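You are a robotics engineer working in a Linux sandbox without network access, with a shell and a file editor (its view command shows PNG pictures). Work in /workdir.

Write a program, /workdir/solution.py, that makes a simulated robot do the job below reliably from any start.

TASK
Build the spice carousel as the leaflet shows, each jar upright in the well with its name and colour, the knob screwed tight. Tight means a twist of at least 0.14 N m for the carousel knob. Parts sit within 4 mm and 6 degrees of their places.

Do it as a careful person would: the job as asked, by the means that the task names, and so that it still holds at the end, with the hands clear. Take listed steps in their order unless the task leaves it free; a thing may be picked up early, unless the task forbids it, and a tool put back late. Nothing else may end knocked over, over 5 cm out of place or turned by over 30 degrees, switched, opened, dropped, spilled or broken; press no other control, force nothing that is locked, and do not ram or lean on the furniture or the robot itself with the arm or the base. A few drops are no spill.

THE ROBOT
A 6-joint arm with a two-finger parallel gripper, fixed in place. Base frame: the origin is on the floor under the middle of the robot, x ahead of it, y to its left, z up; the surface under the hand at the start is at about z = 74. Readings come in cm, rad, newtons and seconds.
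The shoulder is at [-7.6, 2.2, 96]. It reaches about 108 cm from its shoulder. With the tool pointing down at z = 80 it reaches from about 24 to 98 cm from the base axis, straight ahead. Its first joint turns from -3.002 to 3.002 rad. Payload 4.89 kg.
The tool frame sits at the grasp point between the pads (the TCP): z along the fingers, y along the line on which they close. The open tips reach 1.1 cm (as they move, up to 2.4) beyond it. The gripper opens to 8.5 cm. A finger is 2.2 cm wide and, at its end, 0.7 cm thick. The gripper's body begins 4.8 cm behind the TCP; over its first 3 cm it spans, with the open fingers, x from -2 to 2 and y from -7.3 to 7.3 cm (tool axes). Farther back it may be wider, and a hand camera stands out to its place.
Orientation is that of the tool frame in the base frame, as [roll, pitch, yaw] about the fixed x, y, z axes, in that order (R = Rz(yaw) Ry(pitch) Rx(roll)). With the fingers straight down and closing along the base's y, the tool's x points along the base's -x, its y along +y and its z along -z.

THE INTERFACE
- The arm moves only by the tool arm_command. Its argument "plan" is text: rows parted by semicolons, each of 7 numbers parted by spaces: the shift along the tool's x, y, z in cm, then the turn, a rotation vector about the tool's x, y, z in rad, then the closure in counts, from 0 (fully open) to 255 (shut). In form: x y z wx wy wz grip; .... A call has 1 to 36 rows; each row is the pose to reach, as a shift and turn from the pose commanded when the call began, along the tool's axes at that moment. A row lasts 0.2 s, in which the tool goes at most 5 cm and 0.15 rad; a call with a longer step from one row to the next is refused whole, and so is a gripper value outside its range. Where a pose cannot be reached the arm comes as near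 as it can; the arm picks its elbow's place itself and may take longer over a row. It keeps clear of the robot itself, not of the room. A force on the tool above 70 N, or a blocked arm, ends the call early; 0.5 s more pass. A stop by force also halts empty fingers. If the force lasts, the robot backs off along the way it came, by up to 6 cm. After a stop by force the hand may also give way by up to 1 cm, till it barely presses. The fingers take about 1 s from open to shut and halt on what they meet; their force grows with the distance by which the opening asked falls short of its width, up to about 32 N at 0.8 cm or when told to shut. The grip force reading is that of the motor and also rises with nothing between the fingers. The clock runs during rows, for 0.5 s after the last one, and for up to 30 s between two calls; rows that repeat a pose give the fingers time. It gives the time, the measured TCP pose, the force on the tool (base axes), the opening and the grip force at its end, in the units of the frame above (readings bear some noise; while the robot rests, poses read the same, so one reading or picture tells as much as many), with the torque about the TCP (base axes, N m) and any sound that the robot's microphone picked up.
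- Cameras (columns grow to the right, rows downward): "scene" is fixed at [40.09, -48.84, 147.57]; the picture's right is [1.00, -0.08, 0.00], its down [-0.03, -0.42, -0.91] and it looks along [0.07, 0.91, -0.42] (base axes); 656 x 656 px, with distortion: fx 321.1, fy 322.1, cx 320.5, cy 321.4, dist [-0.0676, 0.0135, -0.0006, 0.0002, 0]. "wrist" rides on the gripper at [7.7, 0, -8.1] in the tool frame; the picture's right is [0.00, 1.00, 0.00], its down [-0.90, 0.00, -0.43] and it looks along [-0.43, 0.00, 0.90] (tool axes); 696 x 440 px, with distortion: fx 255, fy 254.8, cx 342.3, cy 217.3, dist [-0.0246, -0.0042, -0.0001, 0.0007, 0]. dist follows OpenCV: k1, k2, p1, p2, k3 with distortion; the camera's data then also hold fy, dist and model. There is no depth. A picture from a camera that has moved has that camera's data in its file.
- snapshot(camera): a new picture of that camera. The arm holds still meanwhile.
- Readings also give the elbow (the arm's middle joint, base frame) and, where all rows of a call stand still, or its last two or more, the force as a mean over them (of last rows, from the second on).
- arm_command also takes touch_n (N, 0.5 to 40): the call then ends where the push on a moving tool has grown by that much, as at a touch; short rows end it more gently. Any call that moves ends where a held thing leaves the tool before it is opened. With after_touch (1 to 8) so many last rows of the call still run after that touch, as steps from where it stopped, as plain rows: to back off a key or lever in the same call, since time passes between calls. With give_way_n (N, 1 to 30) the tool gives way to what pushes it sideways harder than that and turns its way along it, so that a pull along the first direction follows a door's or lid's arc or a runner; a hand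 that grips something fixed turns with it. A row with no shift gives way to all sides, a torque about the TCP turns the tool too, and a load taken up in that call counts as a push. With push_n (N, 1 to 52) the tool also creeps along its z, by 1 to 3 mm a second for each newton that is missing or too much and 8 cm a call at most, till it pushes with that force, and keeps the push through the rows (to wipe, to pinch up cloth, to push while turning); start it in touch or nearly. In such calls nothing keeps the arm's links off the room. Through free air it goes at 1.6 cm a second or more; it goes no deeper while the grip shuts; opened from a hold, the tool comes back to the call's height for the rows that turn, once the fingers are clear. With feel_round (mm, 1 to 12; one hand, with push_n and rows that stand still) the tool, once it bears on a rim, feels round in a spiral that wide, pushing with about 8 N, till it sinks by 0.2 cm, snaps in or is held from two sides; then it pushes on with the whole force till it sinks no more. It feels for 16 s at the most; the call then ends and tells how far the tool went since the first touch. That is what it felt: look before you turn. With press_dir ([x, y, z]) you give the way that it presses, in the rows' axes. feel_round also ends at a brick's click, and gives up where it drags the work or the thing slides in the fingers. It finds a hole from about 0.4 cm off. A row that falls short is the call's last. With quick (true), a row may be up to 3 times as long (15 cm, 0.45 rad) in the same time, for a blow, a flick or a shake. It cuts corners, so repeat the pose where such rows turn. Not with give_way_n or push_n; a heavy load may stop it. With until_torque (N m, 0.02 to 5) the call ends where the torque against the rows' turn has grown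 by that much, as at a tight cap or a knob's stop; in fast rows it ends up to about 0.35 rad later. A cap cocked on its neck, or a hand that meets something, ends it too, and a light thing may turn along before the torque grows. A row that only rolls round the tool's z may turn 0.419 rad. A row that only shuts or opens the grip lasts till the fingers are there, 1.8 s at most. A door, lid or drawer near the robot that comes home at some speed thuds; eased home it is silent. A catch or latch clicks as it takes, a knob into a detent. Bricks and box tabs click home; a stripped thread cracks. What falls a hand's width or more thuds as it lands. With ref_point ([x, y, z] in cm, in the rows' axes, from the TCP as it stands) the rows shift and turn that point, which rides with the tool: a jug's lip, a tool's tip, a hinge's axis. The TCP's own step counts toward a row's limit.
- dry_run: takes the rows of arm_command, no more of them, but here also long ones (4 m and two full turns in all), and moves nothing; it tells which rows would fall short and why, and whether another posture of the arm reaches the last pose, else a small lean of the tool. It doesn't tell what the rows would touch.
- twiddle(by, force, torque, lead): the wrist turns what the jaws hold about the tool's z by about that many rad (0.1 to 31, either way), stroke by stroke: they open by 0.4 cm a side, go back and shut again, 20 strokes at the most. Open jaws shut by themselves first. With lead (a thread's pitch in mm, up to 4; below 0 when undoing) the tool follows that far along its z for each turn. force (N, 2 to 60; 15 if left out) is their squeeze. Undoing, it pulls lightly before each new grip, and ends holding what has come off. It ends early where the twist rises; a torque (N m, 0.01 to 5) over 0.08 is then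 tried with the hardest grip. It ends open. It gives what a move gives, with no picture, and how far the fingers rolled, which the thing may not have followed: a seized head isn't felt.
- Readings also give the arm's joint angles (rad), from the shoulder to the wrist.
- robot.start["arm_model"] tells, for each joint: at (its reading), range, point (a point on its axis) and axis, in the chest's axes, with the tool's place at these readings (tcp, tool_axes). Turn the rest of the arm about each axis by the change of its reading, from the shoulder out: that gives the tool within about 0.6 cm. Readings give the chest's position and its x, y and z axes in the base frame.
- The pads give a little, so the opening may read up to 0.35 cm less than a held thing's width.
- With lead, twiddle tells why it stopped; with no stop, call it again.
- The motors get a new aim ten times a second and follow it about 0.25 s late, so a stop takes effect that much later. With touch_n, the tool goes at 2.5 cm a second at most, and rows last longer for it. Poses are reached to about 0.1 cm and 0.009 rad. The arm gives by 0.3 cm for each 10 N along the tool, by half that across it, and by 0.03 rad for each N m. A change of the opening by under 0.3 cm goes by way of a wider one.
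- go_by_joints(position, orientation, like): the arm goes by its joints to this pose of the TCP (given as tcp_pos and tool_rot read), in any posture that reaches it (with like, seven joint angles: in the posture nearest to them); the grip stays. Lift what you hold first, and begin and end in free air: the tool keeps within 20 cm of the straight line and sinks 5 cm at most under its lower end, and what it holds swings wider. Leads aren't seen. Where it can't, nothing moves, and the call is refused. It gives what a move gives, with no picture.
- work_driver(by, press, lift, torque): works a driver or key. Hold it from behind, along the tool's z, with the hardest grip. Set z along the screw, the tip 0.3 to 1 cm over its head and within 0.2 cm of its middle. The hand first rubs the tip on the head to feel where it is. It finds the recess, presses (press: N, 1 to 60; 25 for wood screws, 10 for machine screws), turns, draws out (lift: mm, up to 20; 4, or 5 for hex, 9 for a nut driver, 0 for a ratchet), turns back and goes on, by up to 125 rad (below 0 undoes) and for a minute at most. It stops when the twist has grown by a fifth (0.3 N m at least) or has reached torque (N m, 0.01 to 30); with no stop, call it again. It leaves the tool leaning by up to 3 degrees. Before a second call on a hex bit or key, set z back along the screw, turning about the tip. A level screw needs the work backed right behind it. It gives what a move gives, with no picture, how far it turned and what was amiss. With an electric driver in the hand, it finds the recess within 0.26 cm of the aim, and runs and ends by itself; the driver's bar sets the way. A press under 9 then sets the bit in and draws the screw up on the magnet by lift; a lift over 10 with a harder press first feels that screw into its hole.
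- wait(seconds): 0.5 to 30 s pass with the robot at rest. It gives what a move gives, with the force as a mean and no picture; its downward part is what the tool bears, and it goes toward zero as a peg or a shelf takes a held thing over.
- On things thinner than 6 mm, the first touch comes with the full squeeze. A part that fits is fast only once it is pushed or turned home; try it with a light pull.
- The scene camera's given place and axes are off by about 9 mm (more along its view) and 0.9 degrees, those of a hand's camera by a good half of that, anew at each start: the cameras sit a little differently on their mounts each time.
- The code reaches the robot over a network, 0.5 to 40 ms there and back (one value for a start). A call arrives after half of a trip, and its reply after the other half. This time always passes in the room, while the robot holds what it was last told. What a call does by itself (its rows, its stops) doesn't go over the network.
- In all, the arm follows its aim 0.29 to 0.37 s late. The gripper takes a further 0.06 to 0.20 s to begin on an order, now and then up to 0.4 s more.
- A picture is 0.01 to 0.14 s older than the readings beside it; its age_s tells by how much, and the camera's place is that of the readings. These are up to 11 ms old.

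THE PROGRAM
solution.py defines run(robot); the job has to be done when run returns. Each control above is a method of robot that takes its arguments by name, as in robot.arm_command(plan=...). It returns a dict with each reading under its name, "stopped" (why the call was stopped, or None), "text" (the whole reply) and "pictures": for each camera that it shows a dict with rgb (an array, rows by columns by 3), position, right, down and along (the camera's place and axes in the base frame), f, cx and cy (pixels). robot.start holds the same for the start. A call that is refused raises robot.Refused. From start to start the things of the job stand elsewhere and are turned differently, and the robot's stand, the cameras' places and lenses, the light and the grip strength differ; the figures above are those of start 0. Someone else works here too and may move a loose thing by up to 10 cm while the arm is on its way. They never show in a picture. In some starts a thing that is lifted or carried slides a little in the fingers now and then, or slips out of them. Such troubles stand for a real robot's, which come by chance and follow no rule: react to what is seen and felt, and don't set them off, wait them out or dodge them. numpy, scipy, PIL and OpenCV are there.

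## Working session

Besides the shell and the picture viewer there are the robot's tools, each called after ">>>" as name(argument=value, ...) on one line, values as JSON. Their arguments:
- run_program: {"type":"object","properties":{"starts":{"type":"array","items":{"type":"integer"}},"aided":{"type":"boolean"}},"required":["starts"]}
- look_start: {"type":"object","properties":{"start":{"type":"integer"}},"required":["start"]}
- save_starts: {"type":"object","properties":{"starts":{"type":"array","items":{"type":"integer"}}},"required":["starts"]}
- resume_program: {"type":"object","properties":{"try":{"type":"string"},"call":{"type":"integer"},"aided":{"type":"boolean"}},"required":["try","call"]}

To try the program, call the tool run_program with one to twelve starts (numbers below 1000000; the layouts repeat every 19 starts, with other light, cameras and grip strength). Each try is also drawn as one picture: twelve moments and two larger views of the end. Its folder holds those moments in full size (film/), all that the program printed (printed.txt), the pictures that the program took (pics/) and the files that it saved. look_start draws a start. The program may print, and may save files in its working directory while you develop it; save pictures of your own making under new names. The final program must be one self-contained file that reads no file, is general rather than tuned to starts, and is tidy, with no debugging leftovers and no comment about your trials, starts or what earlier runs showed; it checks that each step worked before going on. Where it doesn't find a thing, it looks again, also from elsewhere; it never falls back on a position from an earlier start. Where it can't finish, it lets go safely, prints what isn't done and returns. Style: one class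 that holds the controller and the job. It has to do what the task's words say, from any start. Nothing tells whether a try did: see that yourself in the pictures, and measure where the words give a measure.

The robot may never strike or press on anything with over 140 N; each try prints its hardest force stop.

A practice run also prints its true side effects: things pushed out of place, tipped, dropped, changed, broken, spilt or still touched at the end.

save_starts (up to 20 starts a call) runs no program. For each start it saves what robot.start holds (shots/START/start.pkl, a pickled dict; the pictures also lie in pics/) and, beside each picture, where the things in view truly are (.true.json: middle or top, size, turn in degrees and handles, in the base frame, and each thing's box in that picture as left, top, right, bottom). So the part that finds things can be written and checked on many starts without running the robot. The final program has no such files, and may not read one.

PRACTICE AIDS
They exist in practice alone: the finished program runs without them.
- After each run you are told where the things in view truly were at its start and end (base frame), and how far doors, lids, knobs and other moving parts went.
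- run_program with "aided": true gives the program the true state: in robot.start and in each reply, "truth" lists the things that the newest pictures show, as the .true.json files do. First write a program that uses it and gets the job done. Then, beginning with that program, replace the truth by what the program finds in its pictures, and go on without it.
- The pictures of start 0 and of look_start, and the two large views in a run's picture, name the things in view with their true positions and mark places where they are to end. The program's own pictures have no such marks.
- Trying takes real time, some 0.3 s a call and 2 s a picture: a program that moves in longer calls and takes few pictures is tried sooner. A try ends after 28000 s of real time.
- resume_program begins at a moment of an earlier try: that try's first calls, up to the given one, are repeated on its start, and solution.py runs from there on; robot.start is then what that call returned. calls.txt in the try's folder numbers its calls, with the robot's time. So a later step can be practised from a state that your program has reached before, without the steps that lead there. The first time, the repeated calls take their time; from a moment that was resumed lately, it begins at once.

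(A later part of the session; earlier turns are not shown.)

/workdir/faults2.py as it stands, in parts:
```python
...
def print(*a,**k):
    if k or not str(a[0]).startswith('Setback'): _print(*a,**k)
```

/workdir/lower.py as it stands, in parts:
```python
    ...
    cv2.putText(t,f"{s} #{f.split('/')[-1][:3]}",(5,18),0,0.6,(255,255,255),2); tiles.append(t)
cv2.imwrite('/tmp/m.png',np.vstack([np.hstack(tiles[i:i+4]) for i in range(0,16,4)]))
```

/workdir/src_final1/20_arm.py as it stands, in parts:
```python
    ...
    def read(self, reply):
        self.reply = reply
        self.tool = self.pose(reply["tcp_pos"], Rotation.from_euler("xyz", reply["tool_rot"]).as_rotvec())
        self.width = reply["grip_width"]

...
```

View /tmp/m.png

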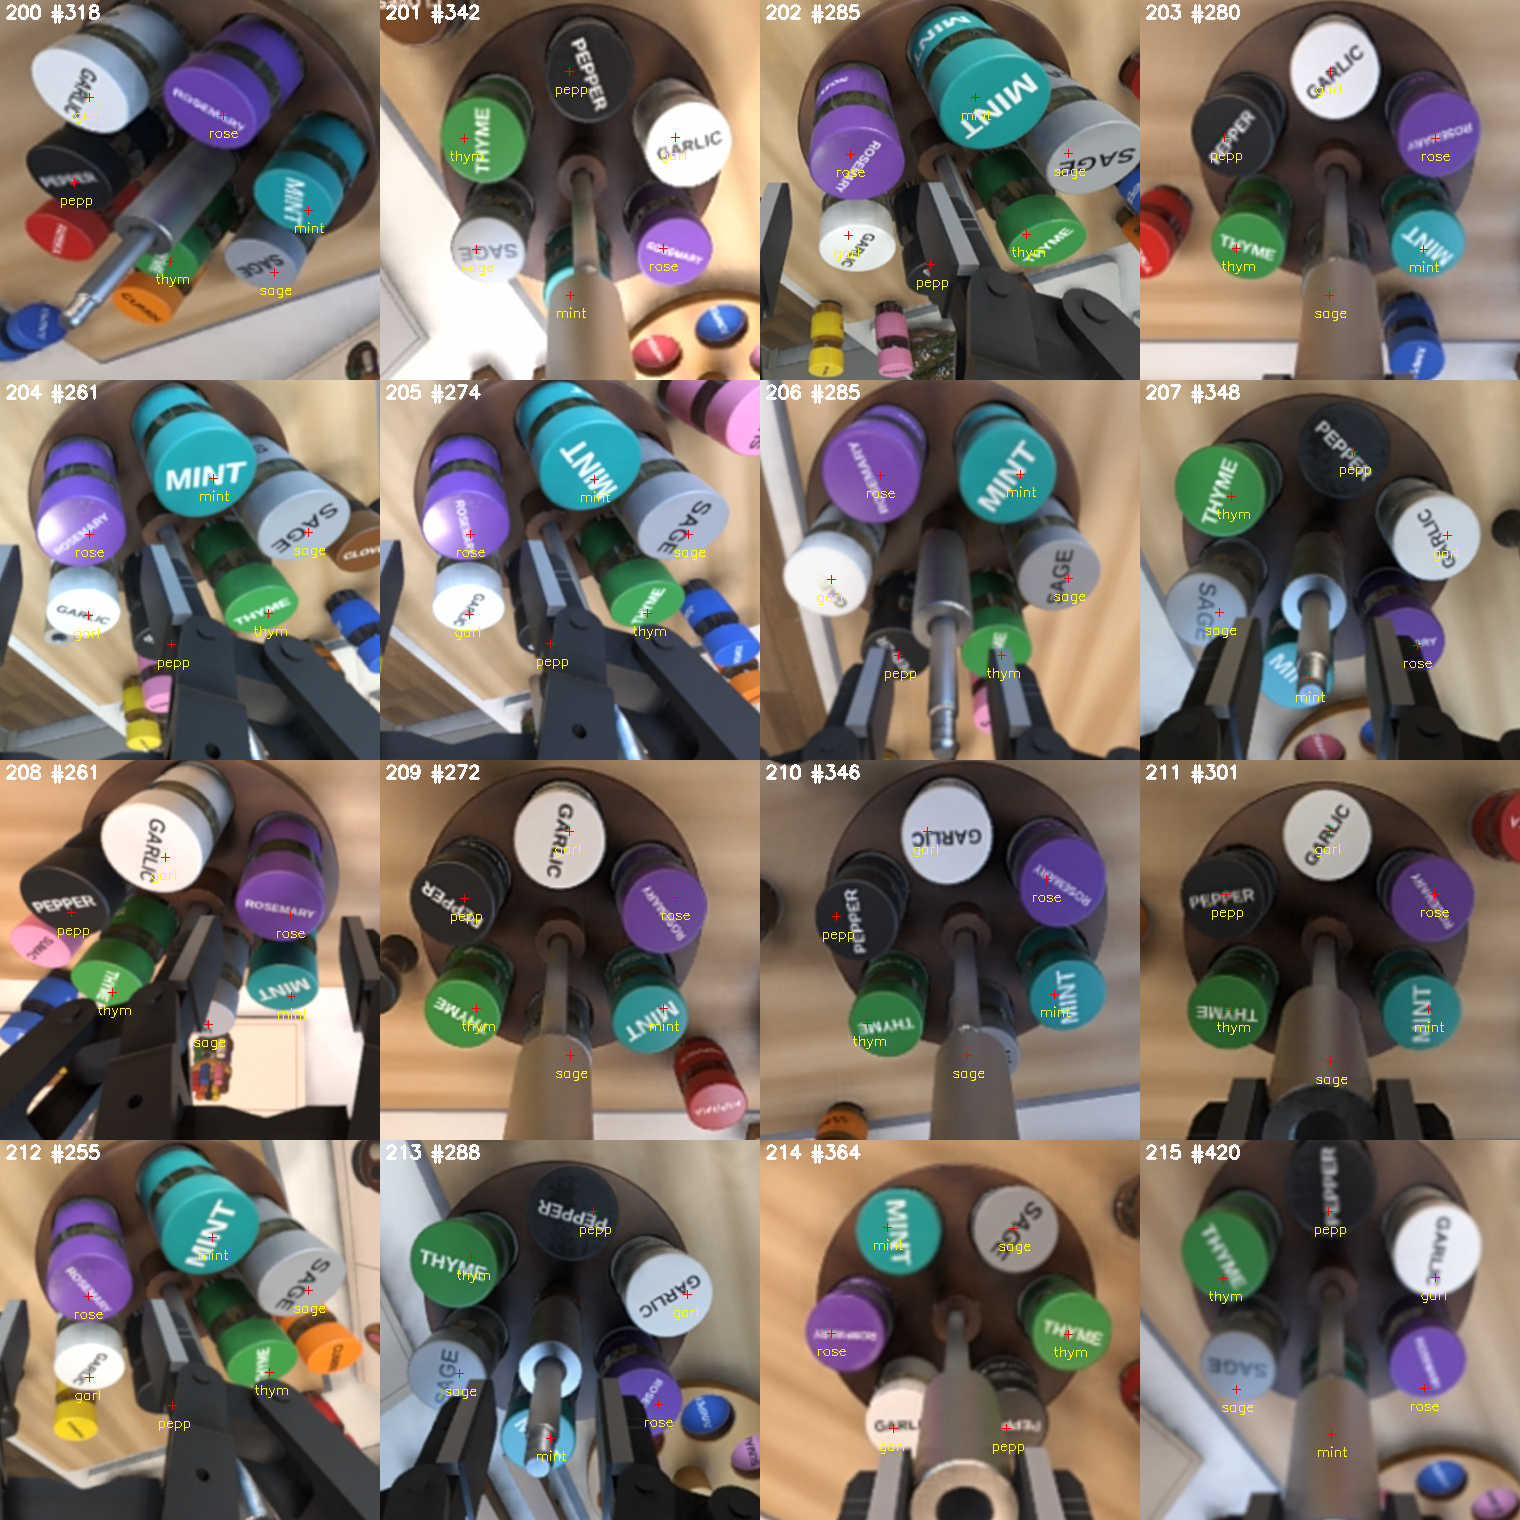

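```bash
cd /workdir && cat > sb.py <<'EOF'
import sys,glob,re
for d in sys.argv[1:]:
    L=[l.split() for l in open(f'runs/{d}/calls.txt')]
    s=''.join('s' if l[3]=='snapshot' else 'a' for l in L)
    print(d,[(m.start()+1,m.end(),L[m.start()][1]) for m in re.finditer(r'(a{1,2}s){4,}',s) if m.group().count('s')>=5])
EOF
python sb.py 027_start200 027_start207 028_start214
```

```text
027_start200 [(1, 97, '4.8'), (276, 290, '522.4'), (336, 350, '619.3')]
027_start207 [(1, 84, '2.3'), (265, 279, '514.3')]
028_start214 [(1, 94, '4.9'), (102, 112, '227.2'), (364, 378, '728.9')]
```

>>> run_program(starts=[216,217,218,220,229,232,233,234], aided=false)

```text
start 216: the program ran to its end; ended at 1056 s after 464 calls; force stops 0; side effects: none; picture: runs/029_start216/film.png
truly, at the start (base frame, cm): carousel foot middle [42.0, 59.3, 85.3], turned -85.0 degrees; brass bearing middle [35.3, 29.1, 75.4], turned 148.0 degrees; spacer tube middle [55.1, 31.4, 78.8], turned -149.0 degrees; thyme jar middle [74.1, 67.3, 78.9], turned -33.0 degrees; sage jar middle [81.4, 39.2, 78.1], turned 93.0 degrees; mint jar middle [54.2, 60.2, 78.9], turned 166.0 degrees; rosemary jar middle [50.2, 44.6, 78.9], turned -18.0 degrees; garlic jar middle [60.5, 61.1, 78.9], turned 0.0 degrees; pepper jar middle [66.7, 52.3, 78.9], turned 0.0 degrees; walnut tier middle [22.5, 39.8, 77.4], turned 0.0 degrees; paprika jar middle [36.6, 37.0, 78.9], turned 83.0 degrees; cumin jar middle [53.5, 66.6, 78.9], turned -178.0 degrees; turmeric jar middle [73.0, 34.3, 78.9], turned -17.0 degrees; cloves jar middle [57.3, 45.0, 78.9], turned -47.0 degrees; sumac jar middle [73.7, 42.3, 78.9], turned 82.0 degrees; juniper jar middle [66.9, 35.8, 78.9], turned -168.0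 degrees
truly, at the end (base frame, cm): mint jar middle [37.1, 62.0, 82.5], turned 26.0 degrees; rosemary jar middle [37.1, 56.3, 82.5], turned 32.0 degrees; garlic jar middle [42.1, 53.5, 82.5], turned 93.0 degrees; walnut tier middle [42.1, 59.3, 80.6], turned 1.0 degrees; paprika jar middle [47.0, 62.1, 93.7], turned 82.0 degrees; cumin jar middle [42.1, 64.9, 93.7], turned 110.0 degrees; turmeric jar middle [37.2, 62.2, 93.7], turned 42.0 degrees; cloves jar middle [37.1, 56.3, 93.7], turned 42.0 degrees; sumac jar middle [41.9, 53.5, 93.7], turned 51.0 degrees; juniper jar middle [47.0, 56.3, 93.7], turned 113.0 degrees; bamboo tier middle [42.0, 59.3, 91.8], turned 0.0 degrees; carousel knob middle [42.0, 59.3, 97.3], turned -168.0 degrees; large beech board middle [46.0, 49.5, 74.7], turned 0.0 degrees; short oak bar middle [23.0, 72.0, 75.1], turned 0.0 degrees; spice carousel leaflet middle [59.5, 88.0, 87.3], turned 9.0 degrees
The carousel is built and its knob is tight.

start 217: the program ran to its end; ended at 935 s after 423 calls; force stops 0; side effects: none; picture: runs/029_start217/film.png
truly, at the start (base frame, cm): carousel foot middle [46.0, 57.0, 85.3], turned 0.0 degrees; brass bearing middle [65.2, 37.1, 76.0], turned -62.0 degrees; spacer tube middle [54.5, 69.2, 78.8], turned 2.0 degrees; thyme jar middle [73.1, 50.0, 78.9], turned 2.0 degrees; sage jar middle [44.5, 43.9, 78.9], turned 180.0 degrees; mint jar middle [75.8, 36.6, 78.9], turned 53.0 degrees; rosemary jar middle [55.6, 46.0, 78.9], turned 111.0 degrees; garlic jar middle [34.3, 62.7, 78.9], turned 93.0 degrees; pepper jar middle [44.1, 70.9, 78.9], turned 40.0 degrees; walnut tier middle [22.5, 44.8, 77.4], turned 0.0 degrees; paprika jar middle [57.5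, 55.6, 78.9], turned -110.0 degrees; cumin jar middle [68.1, 56.7, 78.9], turned -32.0 degrees; turmeric jar middle [68.3, 70.9, 78.9], turned -44.0 degrees; cloves jar middle [75.5, 62.7, 78.9], turned 168.0 degrees; sumac jar middle [59.6, 37.4, 78.9], turned -178.0 degrees; juniper jar middle [36.0, 70.2, 78.9], turned -132.0 degrees
truly, at the end (base frame, cm): sage jar middle [46.0, 62.6, 82.5], turned 74.0 degrees; mint jar middle [41.1, 59.7, 82.5], turned 33.0 degrees; rosemary jar middle [41.1, 54.2, 82.5], turned 120.0 degrees; walnut tier middle [46.0, 56.9, 80.6], turned 0.0 degrees; paprika jar middle [51.0, 59.9, 93.7], turned -99.0 degrees; cumin jar middle [46.0, 62.7, 93.7], turned -71.0 degrees; turmeric jar middle [40.9, 59.7, 93.7], turned -135.0 degrees; cloves jar middle [41.2, 53.9, 93.7], turned -111.0 degrees; sumac jar middle [46.0, 51.2, 93.7], turned -116.0 degrees; juniper jar middle [51.0, 54.1, 93.7], turned 148.0 degrees; bamboo tier middle [46.0, 56.9, 91.8], turned 1.0 degrees; carousel knob middle [46.0, 57.0, 97.3], turned -69.0 degrees; large beech board middle [46.0, 54.5, 74.7], turned 0.0 degrees; spice carousel leaflet middle [57.0, 89.8, 87.3], turned -8.0 degrees
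Setback: the parts are not where they were.
The carousel is built and its knob is tight.

start 218: the program ran to its end; ended at 907 s after 405 calls; force stops 0; side effects: none; picture: runs/029_start218/film.png
truly, at the start (base frame, cm): carousel foot middle [51.8, -36.3, 85.3], turned -90.0 degrees; brass bearing middle [40.6, -29.2, 76.0], turned -60.0 degrees; spacer tube middle [54.5, -46.5, 78.8], turned 130.0 degrees; thyme jar middle [40.1, -43.0, 78.9], turned -128.0 degrees; sage jar middle [61.6, -58.0, 78.9], turned -89.0 degrees; mint jar middle [65.8, -66.6, 78.9], turned -67.0 degrees; rosemary jar middle [62.9, -32.9, 78.9], turned -85.0 degrees; garlic jar middle [65.4, -25.0, 78.9], turned 173.0 degrees; pepper jar middle [31.1, -66.8, 78.9], turned -29.0 degrees; walnut tier middle [39.8, -12.7, 77.4], turned -90.0 degrees; paprika jar middle [31.9, -46.9, 78.9], turned 4.0 degrees; cumin jar middle [66.2, -44.5, 78.9], turned -145.0 degrees; turmeric jar middle [46.8, -66.5, 78.9], turned 50.0 degrees; cloves jar middle [31.6, -60.4, 78.9], turned -78.0 degrees; sumac jar middle [38.2, -50.8, 78.9], turned 133.0 degrees; juniper jar middle [67.6, -59.3, 78.9], turned 167.0 degrees
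truly, at the end (base frame, cm): rosemary jar middle [49.0, -31.4, 82.5], turned -48.0 degrees; garlic jar middle [46.1, -36.1, 82.5], turned -159.0 degrees; pepper jar middle [48.8, -41.1, 82.5], turned -90.0 degrees; walnut tier middle [51.8, -36.3, 80.6], turned -92.0 degrees; paprika jar middle [54.5, -41.4, 93.7], turned 24.0 degrees; cumin jar middle [57.4, -36.4, 93.7], turned 165.0 degrees; turmeric jar middle [54.7, -31.5, 93.7], turned 150.0 degrees; cloves jar middle [49.0, -31.2, 93.7], turned 20.0 degrees; sumac jar middle [46.1, -36.0, 93.7], turned 172.0 degrees; juniper jar middle [48.7, -41.2, 93.7], turned 150.0 degrees; bamboo tier middle [51.8, -36.3, 91.8], turned -92.0 degrees; carousel knob middle [51.8, -36.3, 97.3], turned 161.0 degrees; large beech board middle [49.3, -36.3, 74.7], turned -90.0 degrees
The carousel is built and its knob is tight.

start 220: the program ran to its end; ended at 1231 s after 539 calls; force stops 0; side effects: none; picture: runs/029_start220/film.png
truly, at the start (base frame, cm): carousel foot middle [69.5, -35.1, 85.3], turned 180.0 degrees; brass bearing middle [42.6, -25.2, 76.0], turned 114.0 degrees; spacer tube middle [64.3, -48.5, 78.8], turned -44.0 degrees; thyme jar middle [40.9, -74.9, 76.0], turned -10.0 degrees; sage jar middle [55.5, -28.9, 78.9], turned -25.0 degrees; mint jar middle [55.7, -64.7, 78.9], turned -97.0 degrees; rosemary jar middle [67.2, -56.9, 78.9], turned 172.0 degrees; garlic jar middle [78.2, -56.3, 78.9], turned 78.0 degrees; pepper jar middle [55.7, -50.5, 78.9], turned -97.0 degrees; walnut tier middle [49.8, -12.5, 77.4], turned -90.0 degrees; paprika jar middle [52.7, -57.1, 78.9], turned 51.0 degrees; cumin jar middle [80.8, -68.6, 76.0], turned -179.0 degrees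; turmeric jar middle [48.9, -48.2, 78.9], turned 121.0 degrees; cloves jar middle [72.4, -46.7, 78.9], turned -30.0 degrees; sumac jar middle [51.0, -40.0, 78.9], turned 69.0 degrees; juniper jar middle [72.0, -68.0, 77.3], turned 0.0 degrees
truly, at the end (base frame, cm): carousel foot middle [69.5, -35.1, 85.3], turned 180.0 degrees; thyme jar middle [72.4, -40.0, 82.5], turned 99.0 degrees; rosemary jar middle [66.7, -30.3, 82.5], turned 133.0 degrees; garlic jar middle [63.9, -35.1, 82.5], turned 173.0 degrees; pepper jar middle [66.8, -40.0, 82.5], turned 83.0 degrees; walnut tier middle [69.6, -35.1, 80.6], turned -90.0 degrees; paprika jar middle [72.2, -40.2, 93.7], turned 78.0 degrees; cumin jar middle [75.2, -35.2, 93.7], turned -36.0 degrees; turmeric jar middle [72.5, -30.2, 93.7], turned 129.0 degrees; cloves jar middle [66.8, -30.2, 93.7], turned -153.0 degrees; sumac jar middle [63.8, -35.1, 93.7], turned 22.0 degrees; juniper jar middle [66.5, -40.1, 93.7], turned 104.0 degrees; bamboo tier middle [69.5, -35.1, 91.8], turned -91.0 degrees; carousel knob middle [69.5, -35.1, 97.3], turned 112.0 degrees; large beech board middle [59.5, -36.0, 74.7], turned -90.0 degrees; spice carousel leaflet middle [95.2, -49.1, 87.3], turned -99.0 degrees
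The carousel is built and its knob is tight.

start 229: the program ran to its end; ended at 1105 s after 513 calls; force stops 0; side effects: none; picture: runs/029_start229/film.png
truly, at the start (base frame, cm): carousel foot middle [46.1, 51.5, 85.3], turned -1.0 degrees; brass bearing middle [60.1, 39.7, 76.0], turned -86.0 degrees; spacer tube middle [39.8, 40.5, 78.8], turned -35.0 degrees; thyme jar middle [49.7, 63.5, 78.9], turned -132.0 degrees; sage jar middle [76.1, 29.8, 78.9], turned -152.0 degrees; mint jar middle [74.7, 44.9, 78.9], turned -8.0 degrees; rosemary jar middle [60.7, 33.2, 78.9], turned -101.0 degrees; garlic jar middle [85.4, 68.0, 76.0], turned 91.0 degrees; pepper jar middle [39.1, 62.5, 78.9], turned -108.0 degrees; walnut tier middle [22.5, 39.5, 77.4], turned -1.0 degrees; paprika jar middle [68.0, 38.6, 78.9], turned -22.0 degrees; cumin jar middle [59.0, 67.4, 78.9], turned 18.0 degrees; turmeric jar middle [67.6, 53.3, 78.9], turned -104.0 degrees; cloves jar middle [59.9, 48.6, 78.9], turned -173.0 degrees; sumac jar middle [68.0, 30.8, 78.9], turned -147.0 degrees; juniper jar middle [73.4, 61.4, 78.9], turned -78.0 degrees
truly, at the end (base frame, cm): carousel foot middle [46.1, 51.4, 85.3], turned -1.0 degrees; spacer tube middle [46.1, 51.5, 86.2], turned -35.0 degrees; thyme jar middle [50.9, 54.1, 82.5], turned 78.0 degrees; sage jar middle [46.1, 57.0, 82.5], turned -53.0 degrees; mint jar middle [41.2, 54.3, 82.5], turned -89.0 degrees; rosemary jar middle [41.1, 48.6, 82.5], turned -31.0 degrees; garlic jar middle [45.9, 45.7, 82.5], turned 164.0 degrees; pepper jar middle [50.8, 48.5, 82.5], turned 50.0 degrees; walnut tier middle [46.0, 51.4, 80.6], turned -1.0 degrees; paprika jar middle [51.0, 54.1,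 93.7], turned -56.0 degrees; cumin jar middle [46.2, 57.0, 93.7], turned 96.0 degrees; turmeric jar middle [41.3, 54.4, 93.7], turned -165.0 degrees; cloves jar middle [40.9, 48.7, 93.7], turned 135.0 degrees; sumac jar middle [45.7, 45.7, 93.7], turned -98.0 degrees; juniper jar middle [50.7, 48.3, 93.7], turned -50.0 degrees; bamboo tier middle [46.0, 51.4, 91.8], turned -2.0 degrees
Setback: stopped in row 1: the held thing left the tool; the commanded pose is now the measured one.
The carousel is built and its knob is tight.

start 232: the program ran to its end; ended at 1042 s after 472 calls; force stops 0; side effects: none; picture: runs/029_start232/film.png
truly, at the start (base frame, cm): carousel foot middle [80.9, 37.2, 85.3], turned 141.0 degrees; brass bearing middle [77.3, 15.6, 76.0], turned -109.0 degrees; spacer tube middle [63.4, 11.2, 78.8], turned 156.0 degrees; thyme jar middle [101.0, 14.4, 78.9], turned 98.0 degrees; sage jar middle [70.1, 21.1, 78.9], turned -60.0 degrees; mint jar middle [97.8, 26.9, 78.9], turned -151.0 degrees; rosemary jar middle [83.5, 22.4, 78.9], turned 112.0 degrees; garlic jar middle [73.8, 2.7, 78.9], turned -53.0 degrees; pepper jar middle [56.5, 17.5, 78.9], turned -112.0 degrees; walnut tier middle [51.1, 33.4, 77.4], turned -45.0 degrees; paprika jar middle [92.7, 21.6, 78.9], turned 60.0 degrees; cumin jar middle [93.8, 4.3, 78.9], turned 128.0 degrees; turmeric jar middle [86.3, -9.5, 78.9], turned -67.0 degrees; cloves jar middle [109.2, 13.2, 77.3], turned -152.0 degrees; sumac jar middle [105.4, 19.7, 78.9], turned 125.0 degrees; juniper jar middle [89.4, 27.2, 78.9], turned -57.0 degrees
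truly, at the end (base frame, cm): carousel foot middle [81.0, 37.2, 85.3], turned 141.0 degrees; thyme jar middle [86.5, 35.7, 82.5], turned -171.0 degrees; sage jar middle [84.9, 41.2, 82.5], turned -80.0 degrees; mint jar middle [79.4, 42.6, 82.5], turned 152.0 degrees; rosemary jar middle [75.5, 38.6, 82.5], turned 93.0 degrees; garlic jar middle [76.9, 33.1, 82.5], turned 58.0 degrees; pepper jar middle [82.5, 31.7, 82.5], turned 10.0 degrees; walnut tier middle [80.9, 37.2, 80.6], turned -44.0 degrees; paprika jar middle [86.5, 35.7, 93.7], turned 60.0 degrees; cumin jar middle [84.9, 41.2, 93.7], turned 79.0 degrees; turmeric jar middle [79.6, 42.7, 93.7], turned 2.0 degrees; cloves jar middle [75.6, 38.7, 93.7], turned 147.0 degrees; sumac jar middle [76.9, 33.1, 93.7], turned 55.0 degrees; juniper jar middle [82.4, 31.8, 93.7], turned -107.0 degrees; bamboo tier middle [80.9, 37.2, 91.8], turned -45.0 degrees; carousel knob middle [81.0, 37.2, 97.3], turned 93.0 degrees
The carousel is built and its knob is tight.

start 233: the program ran to its end; ended at 1245 s after 546 calls; force stops 0; side effects: none; picture: runs/029_start233/film.png
truly, at the start (base frame, cm): carousel foot middle [46.0, 52.0, 85.3], turned 0.0 degrees; brass bearing middle [57.1, 39.5, 76.0], turned 2.0 degrees; spacer tube middle [49.2, 40.9, 78.8], turned -152.0 degrees; thyme jar middle [67.6, 38.0, 78.9], turned 7.0 degrees; sage jar middle [45.1, 34.4, 78.9], turned 11.0 degrees; mint jar middle [75.9, 61.1, 78.9], turned -69.0 degrees; rosemary jar middle [57.5, 32.9, 78.9], turned -82.0 degrees; garlic jar middle [82.5, 57.2, 77.2], turned -84.0 degrees; pepper jar middle [63.4, 45.6, 78.9], turned -166.0 degrees; walnut tier middle [27.0, 38.2, 77.4], turned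 97.0 degrees; paprika jar middle [60.5, 53.4, 78.9], turned 7.0 degrees; cumin jar middle [84.1, 68.5, 76.0], turned 98.0 degrees; turmeric jar middle [77.4, 42.6, 78.9], turned 125.0 degrees; cloves jar middle [53.2, 63.1, 78.9], turned -31.0 degrees; sumac jar middle [78.9, 32.5, 78.9], turned -57.0 degrees; juniper jar middle [64.5, 62.2, 78.9], turned 87.0 degrees
truly, at the end (base frame, cm): walnut tier middle [45.9, 52.1, 80.6], turned -1.0 degrees; paprika jar middle [50.9, 54.8, 93.7], turned 15.0 degrees; cumin jar middle [45.9, 57.7, 93.7], turned 104.0 degrees; turmeric jar middle [41.0, 54.9, 93.7], turned -127.0 degrees; cloves jar middle [40.8, 49.2, 93.7], turned 30.0 degrees; sumac jar middle [45.6, 46.3, 93.7], turned -6.0 degrees; juniper jar middle [50.7, 49.2, 93.7], turned 67.0 degrees; bamboo tier middle [45.9, 52.0, 91.8], turned -1.0 degrees; carousel knob middle [45.9, 52.0, 97.3], turned 123.0 degrees; large beech board middle [46.0, 49.5, 74.7], turned 0.0 degrees
The carousel is built and its knob is tight.

start 234: the program ran to its end; ended at 1262 s after 591 calls; force stops 0; side effects: none; picture: runs/029_start234/film.png
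truly, at the start (base frame, cm): carousel foot middle [70.4, 18.3, 85.3], turned -98.0 degrees; brass bearing middle [84.8, 16.2, 75.5], turned 3.0 degrees; spacer tube middle [45.4, 4.5, 78.8], turned 91.0 degrees; thyme jar middle [57.4, -1.5, 78.9], turned 72.0 degrees; sage jar middle [82.6, 25.3, 78.9], turned -49.0 degrees; mint jar middle [60.1, -13.2, 78.9], turned 122.0 degrees; rosemary jar middle [48.0, 20.1, 78.9], turned 64.0 degrees; garlic jar middle [76.9, -3.3, 78.9], turned -5.0 degrees; pepper jar middle [71.6, -17.5, 77.2], turned -172.0 degrees; walnut tier middle [54.8, 42.5, 77.4], turned -90.0 degrees; paprika jar middle [49.2, -5.6, 78.9], turned -55.0 degrees; cumin jar middle [59.0, 4.3, 78.9], turned 178.0 degrees; turmeric jar middle [88.2, -16.0, 76.0], turned 128.0 degrees; cloves jar middle [83.2, -4.0, 78.9], turned 42.0 degrees; sumac jar middle [56.5, 11.9, 78.9], turned -87.0 degrees; juniper jar middle [83.1, 8.0, 78.9], turned -108.0 degrees
truly, at the end (base frame, cm): carousel foot middle [70.4, 18.3, 85.3], turned -98.0 degrees; mint jar middle [73.3, 23.1, 82.5], turned -145.0 degrees; rosemary jar middle [67.6, 23.2, 82.5], turned 81.0 degrees; garlic jar middle [64.7, 18.5, 82.5], turned 53.0 degrees; walnut tier middle [70.4, 18.3, 80.6], turned -91.0 degrees; paprika jar middle [73.1, 13.3, 93.7], turned -68.0 degrees; cumin jar middle [76.1, 18.1, 93.7], turned -112.0 degrees; turmeric jar middle [73.4, 23.1, 93.7], turned -131.0 degrees; cloves jar middle [67.7, 23.2, 93.7], turned -29.0 degrees; sumac jar middle [64.6, 18.5, 93.7], turned -59.0 degrees; juniper jar middle [67.4, 13.3, 93.7], turned 170.0 degrees; bamboo tier middle [70.3, 18.3, 91.8], turned -91.0 degrees; carousel knob middle [70.4, 18.3, 97.3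], turned -119.0 degrees; large beech board middle [64.5, 19.0, 74.7], turned -90.0 degrees; spice carousel leaflet middle [101.0, 7.9, 87.3], turned -81.0 degrees
The carousel is built and its knob is tight.
```

```bash
cd /workdir
python - <<'EOF'
s=open('lower.py').read()
i=s.index('T={'); j=s.index('names=')
s=s[:i]+"T={216:(42,59.3,0),217:(46,57,0),218:(51.8,-36.3,-90),220:(69.5,-35.1,-90),229:(46.1,51.5,-1),232:(80.9,37.2,-45),233:(46,52,0),234:(70.4,18.3,-90)}\n"+s[j:]
s=s.replace('range(0,16,4)','range(0,8,4)')
exec(s)
EOF
python sb.py 029_start229
cat > sb2.py <<'EOF'
import glob,cv2,numpy as np
rows=[]
for d,c in (('027_start200',276),('027_start200',336),('027_start207',265),('028_start214',102),('028_start214',364)):
    L=[l.split() for l in open(f'runs/{d}/calls.txt')]
    n=sum(l[3]=='snapshot' for l in L[:c])
    F=sorted(glob.glob(f'runs/{d}/pics/*wrist.png'))
    ns=sum(l[3]=='snapshot' for l in L); off=len(F)-ns
    t=[]
    for f in F[n+off-3:n+off+2]:
        im=cv2.resize(cv2.imread(f),(380,240)); cv2.putText(im,d[-3:]+' '+f.split('/')[-1][:3],(4,16),0,.55,(0,255,255),2); t.append(im)
    rows.append(np.hstack(t))
cv2.imwrite('/tmp/m2.png',np.vstack(rows))
EOF
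python sb2.py
```

```text
029_start229 [(1, 84, '4.9'), (109, 123, '219.9')]
```

View /tmp/m.png

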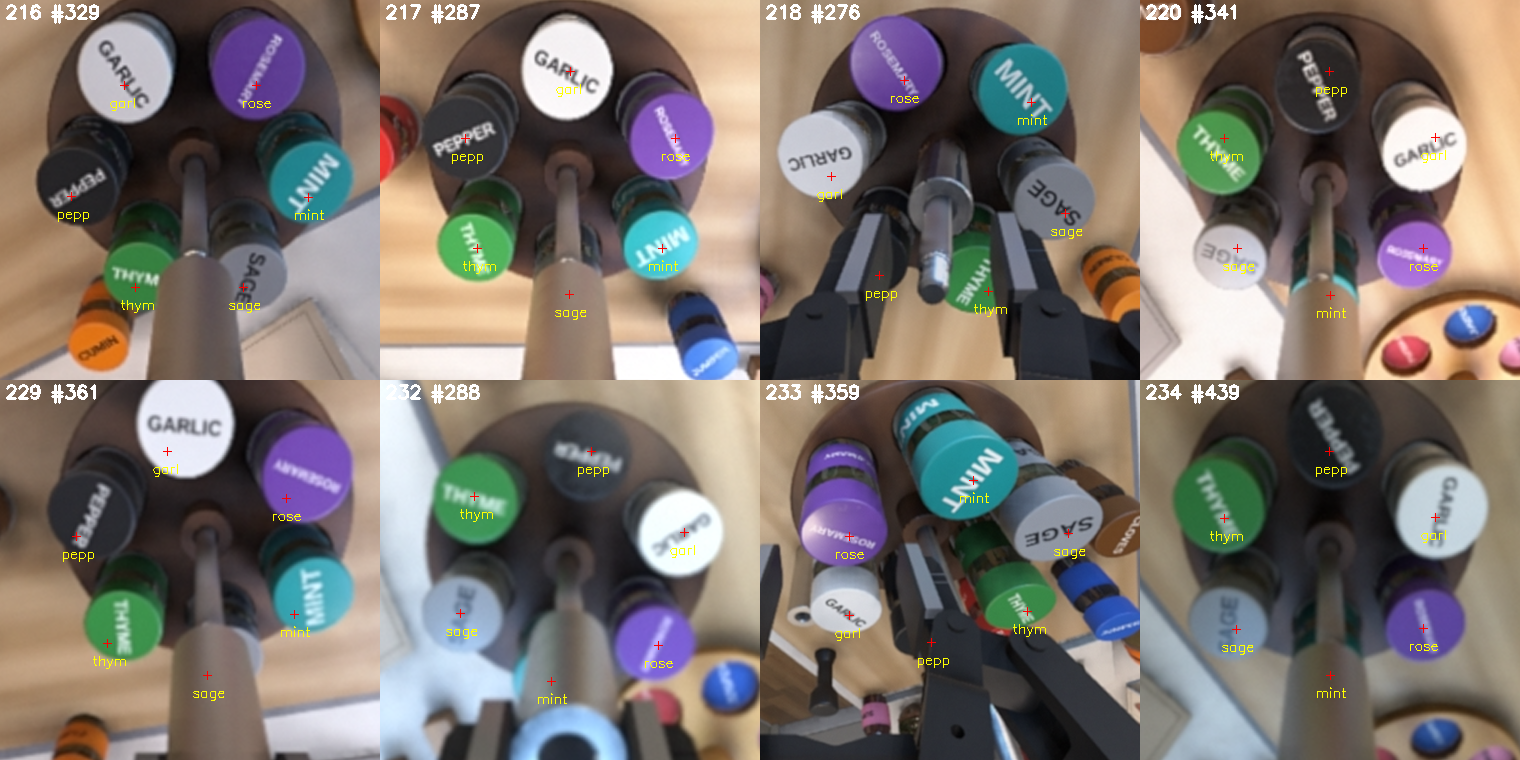

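View /tmp/m2.png

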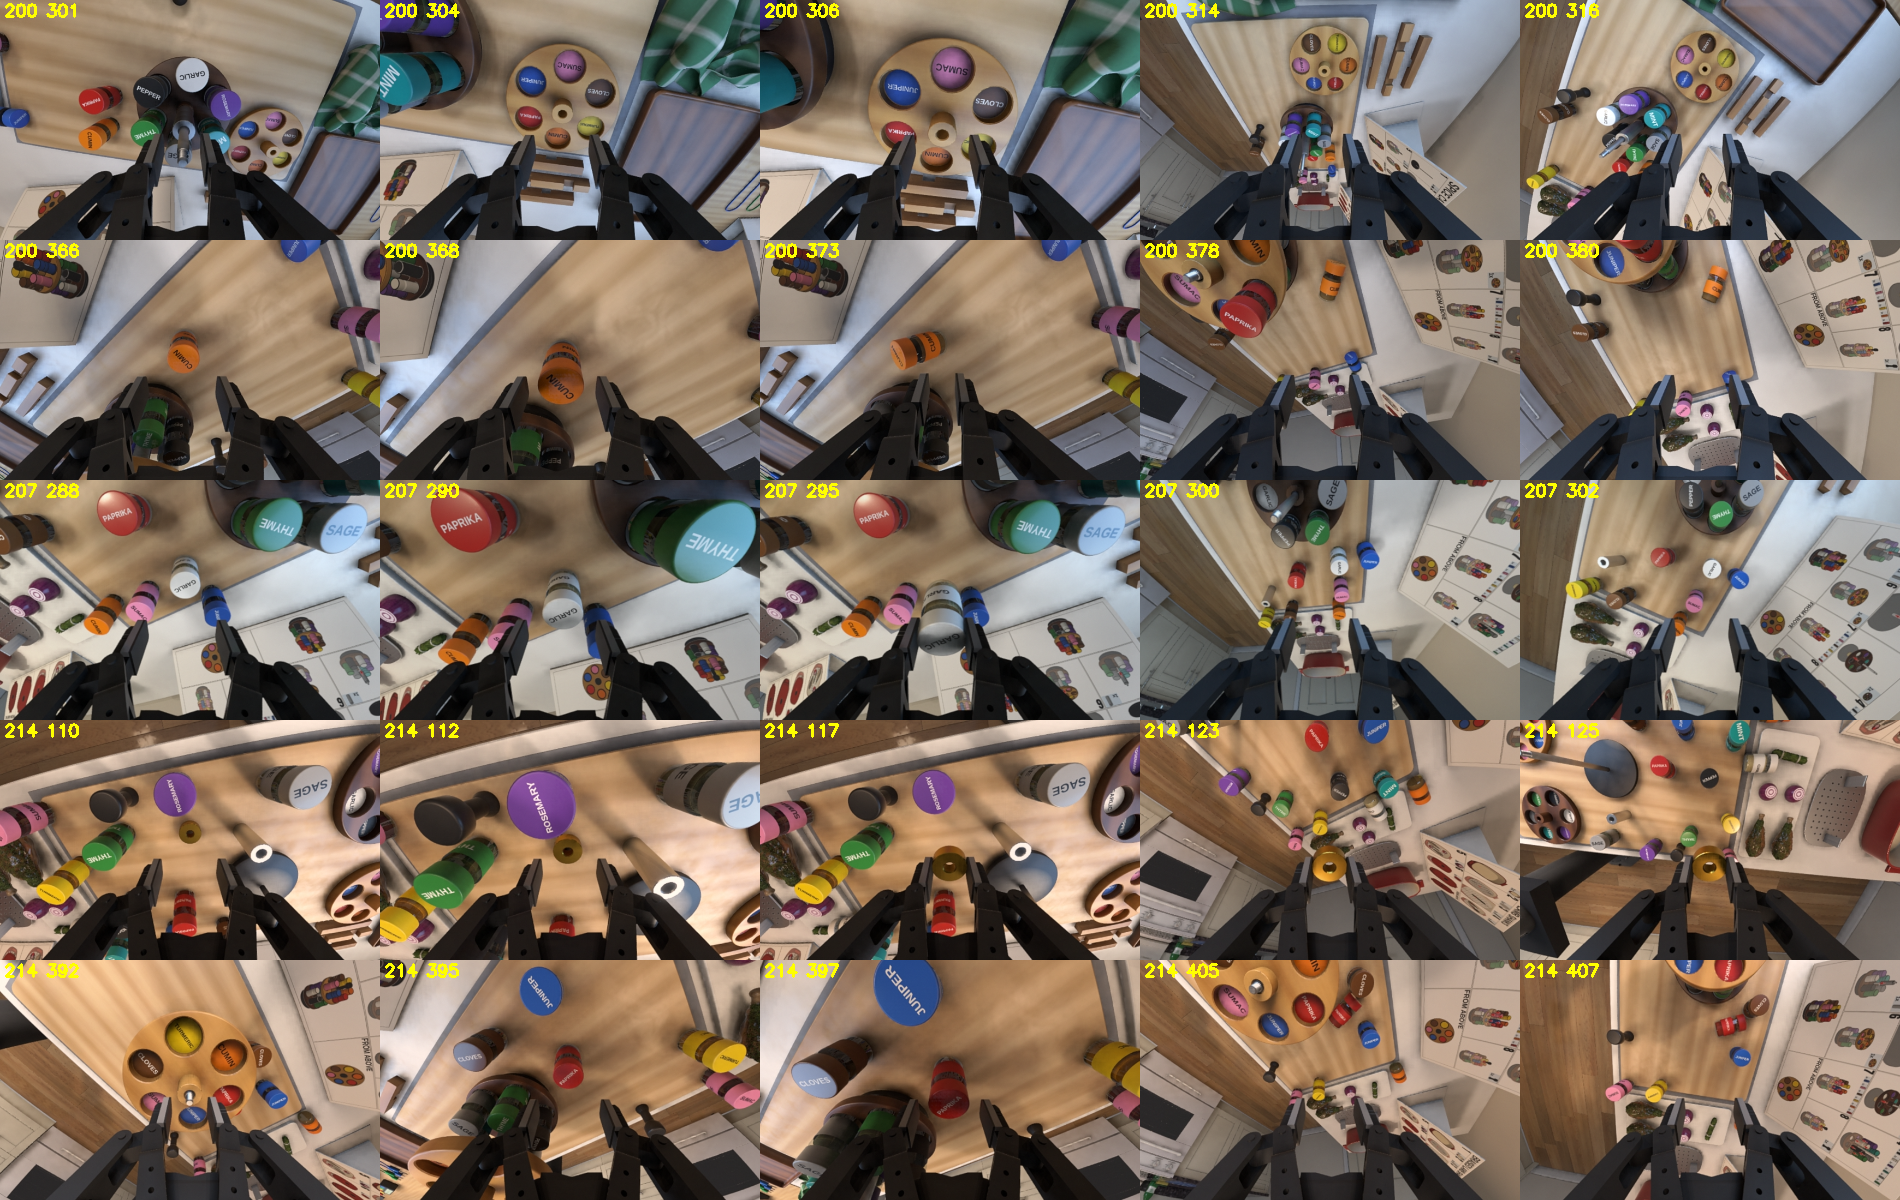

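View /workdir/runs/029_start229/film.png

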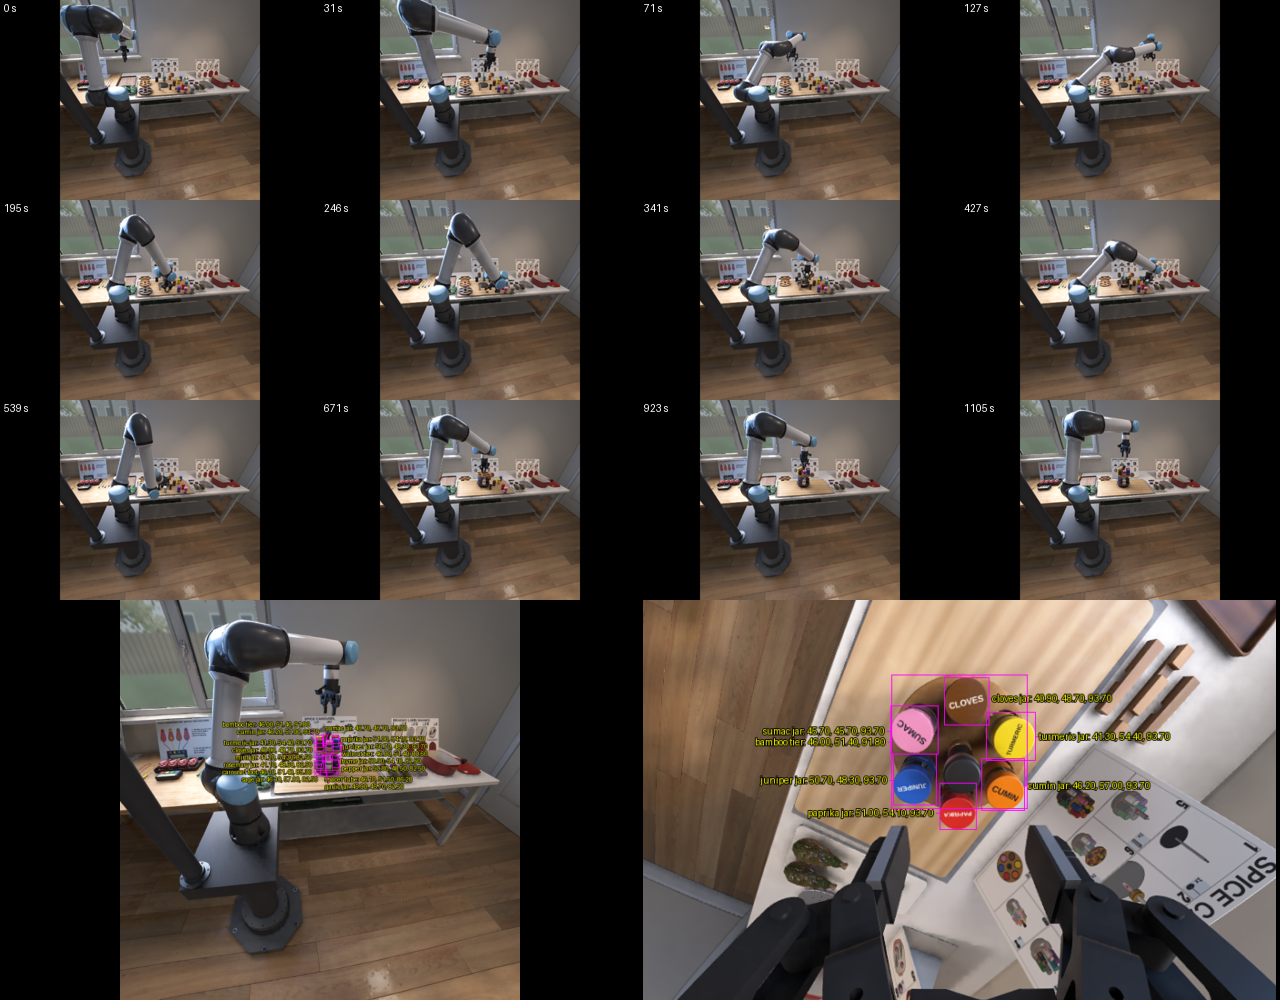

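```bash
cd /workdir && sed -i "s/^for d,c in .*/for d,c in (('029_start229',109),):/" sb2.py && python sb2.py; md5sum solution.py runs/02[789]_start{200,208,234}/solution.py 2>/dev/null; grep -nE 'open\(|pickle|truth|imwrite|imread|np\.(load|save)' solution.py; grep -n 'print(' solution.py; tail -4 solution.py
```

```text
2171fbc23f36a25d1753321f66a572c7  solution.py
2171fbc23f36a25d1753321f66a572c7  runs/027_start200/solution.py
2171fbc23f36a25d1753321f66a572c7  runs/028_start208/solution.py
2171fbc23f36a25d1753321f66a572c7  runs/029_start234/solution.py
1608:                print(f"Setback: {reason}.")
1633:            print("The carousel is built and its knob is tight.")
1636:            print(f"Stopped: {trouble}. Not fitted: {undone}.")
1640:            print(f"The hand is not clear: {trouble}.")


def run(robot):
    SpiceCarousel(robot).run()
```

View /tmp/m2.png

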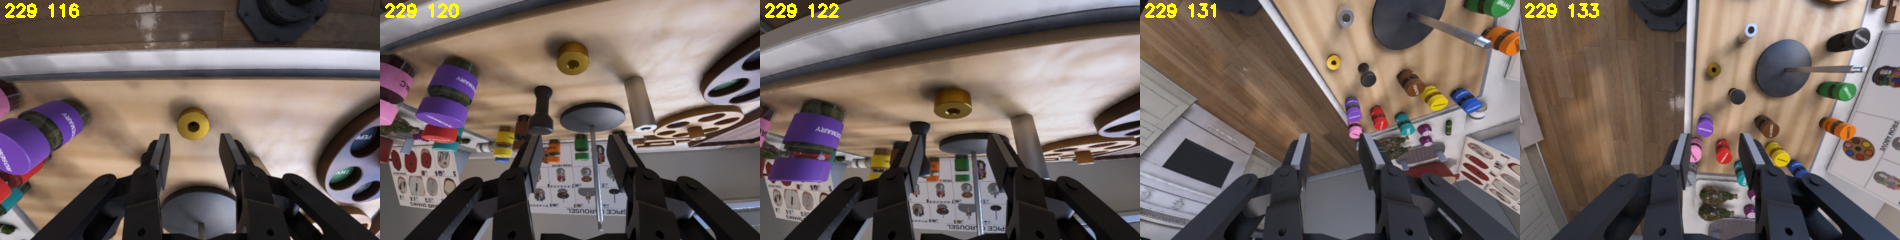

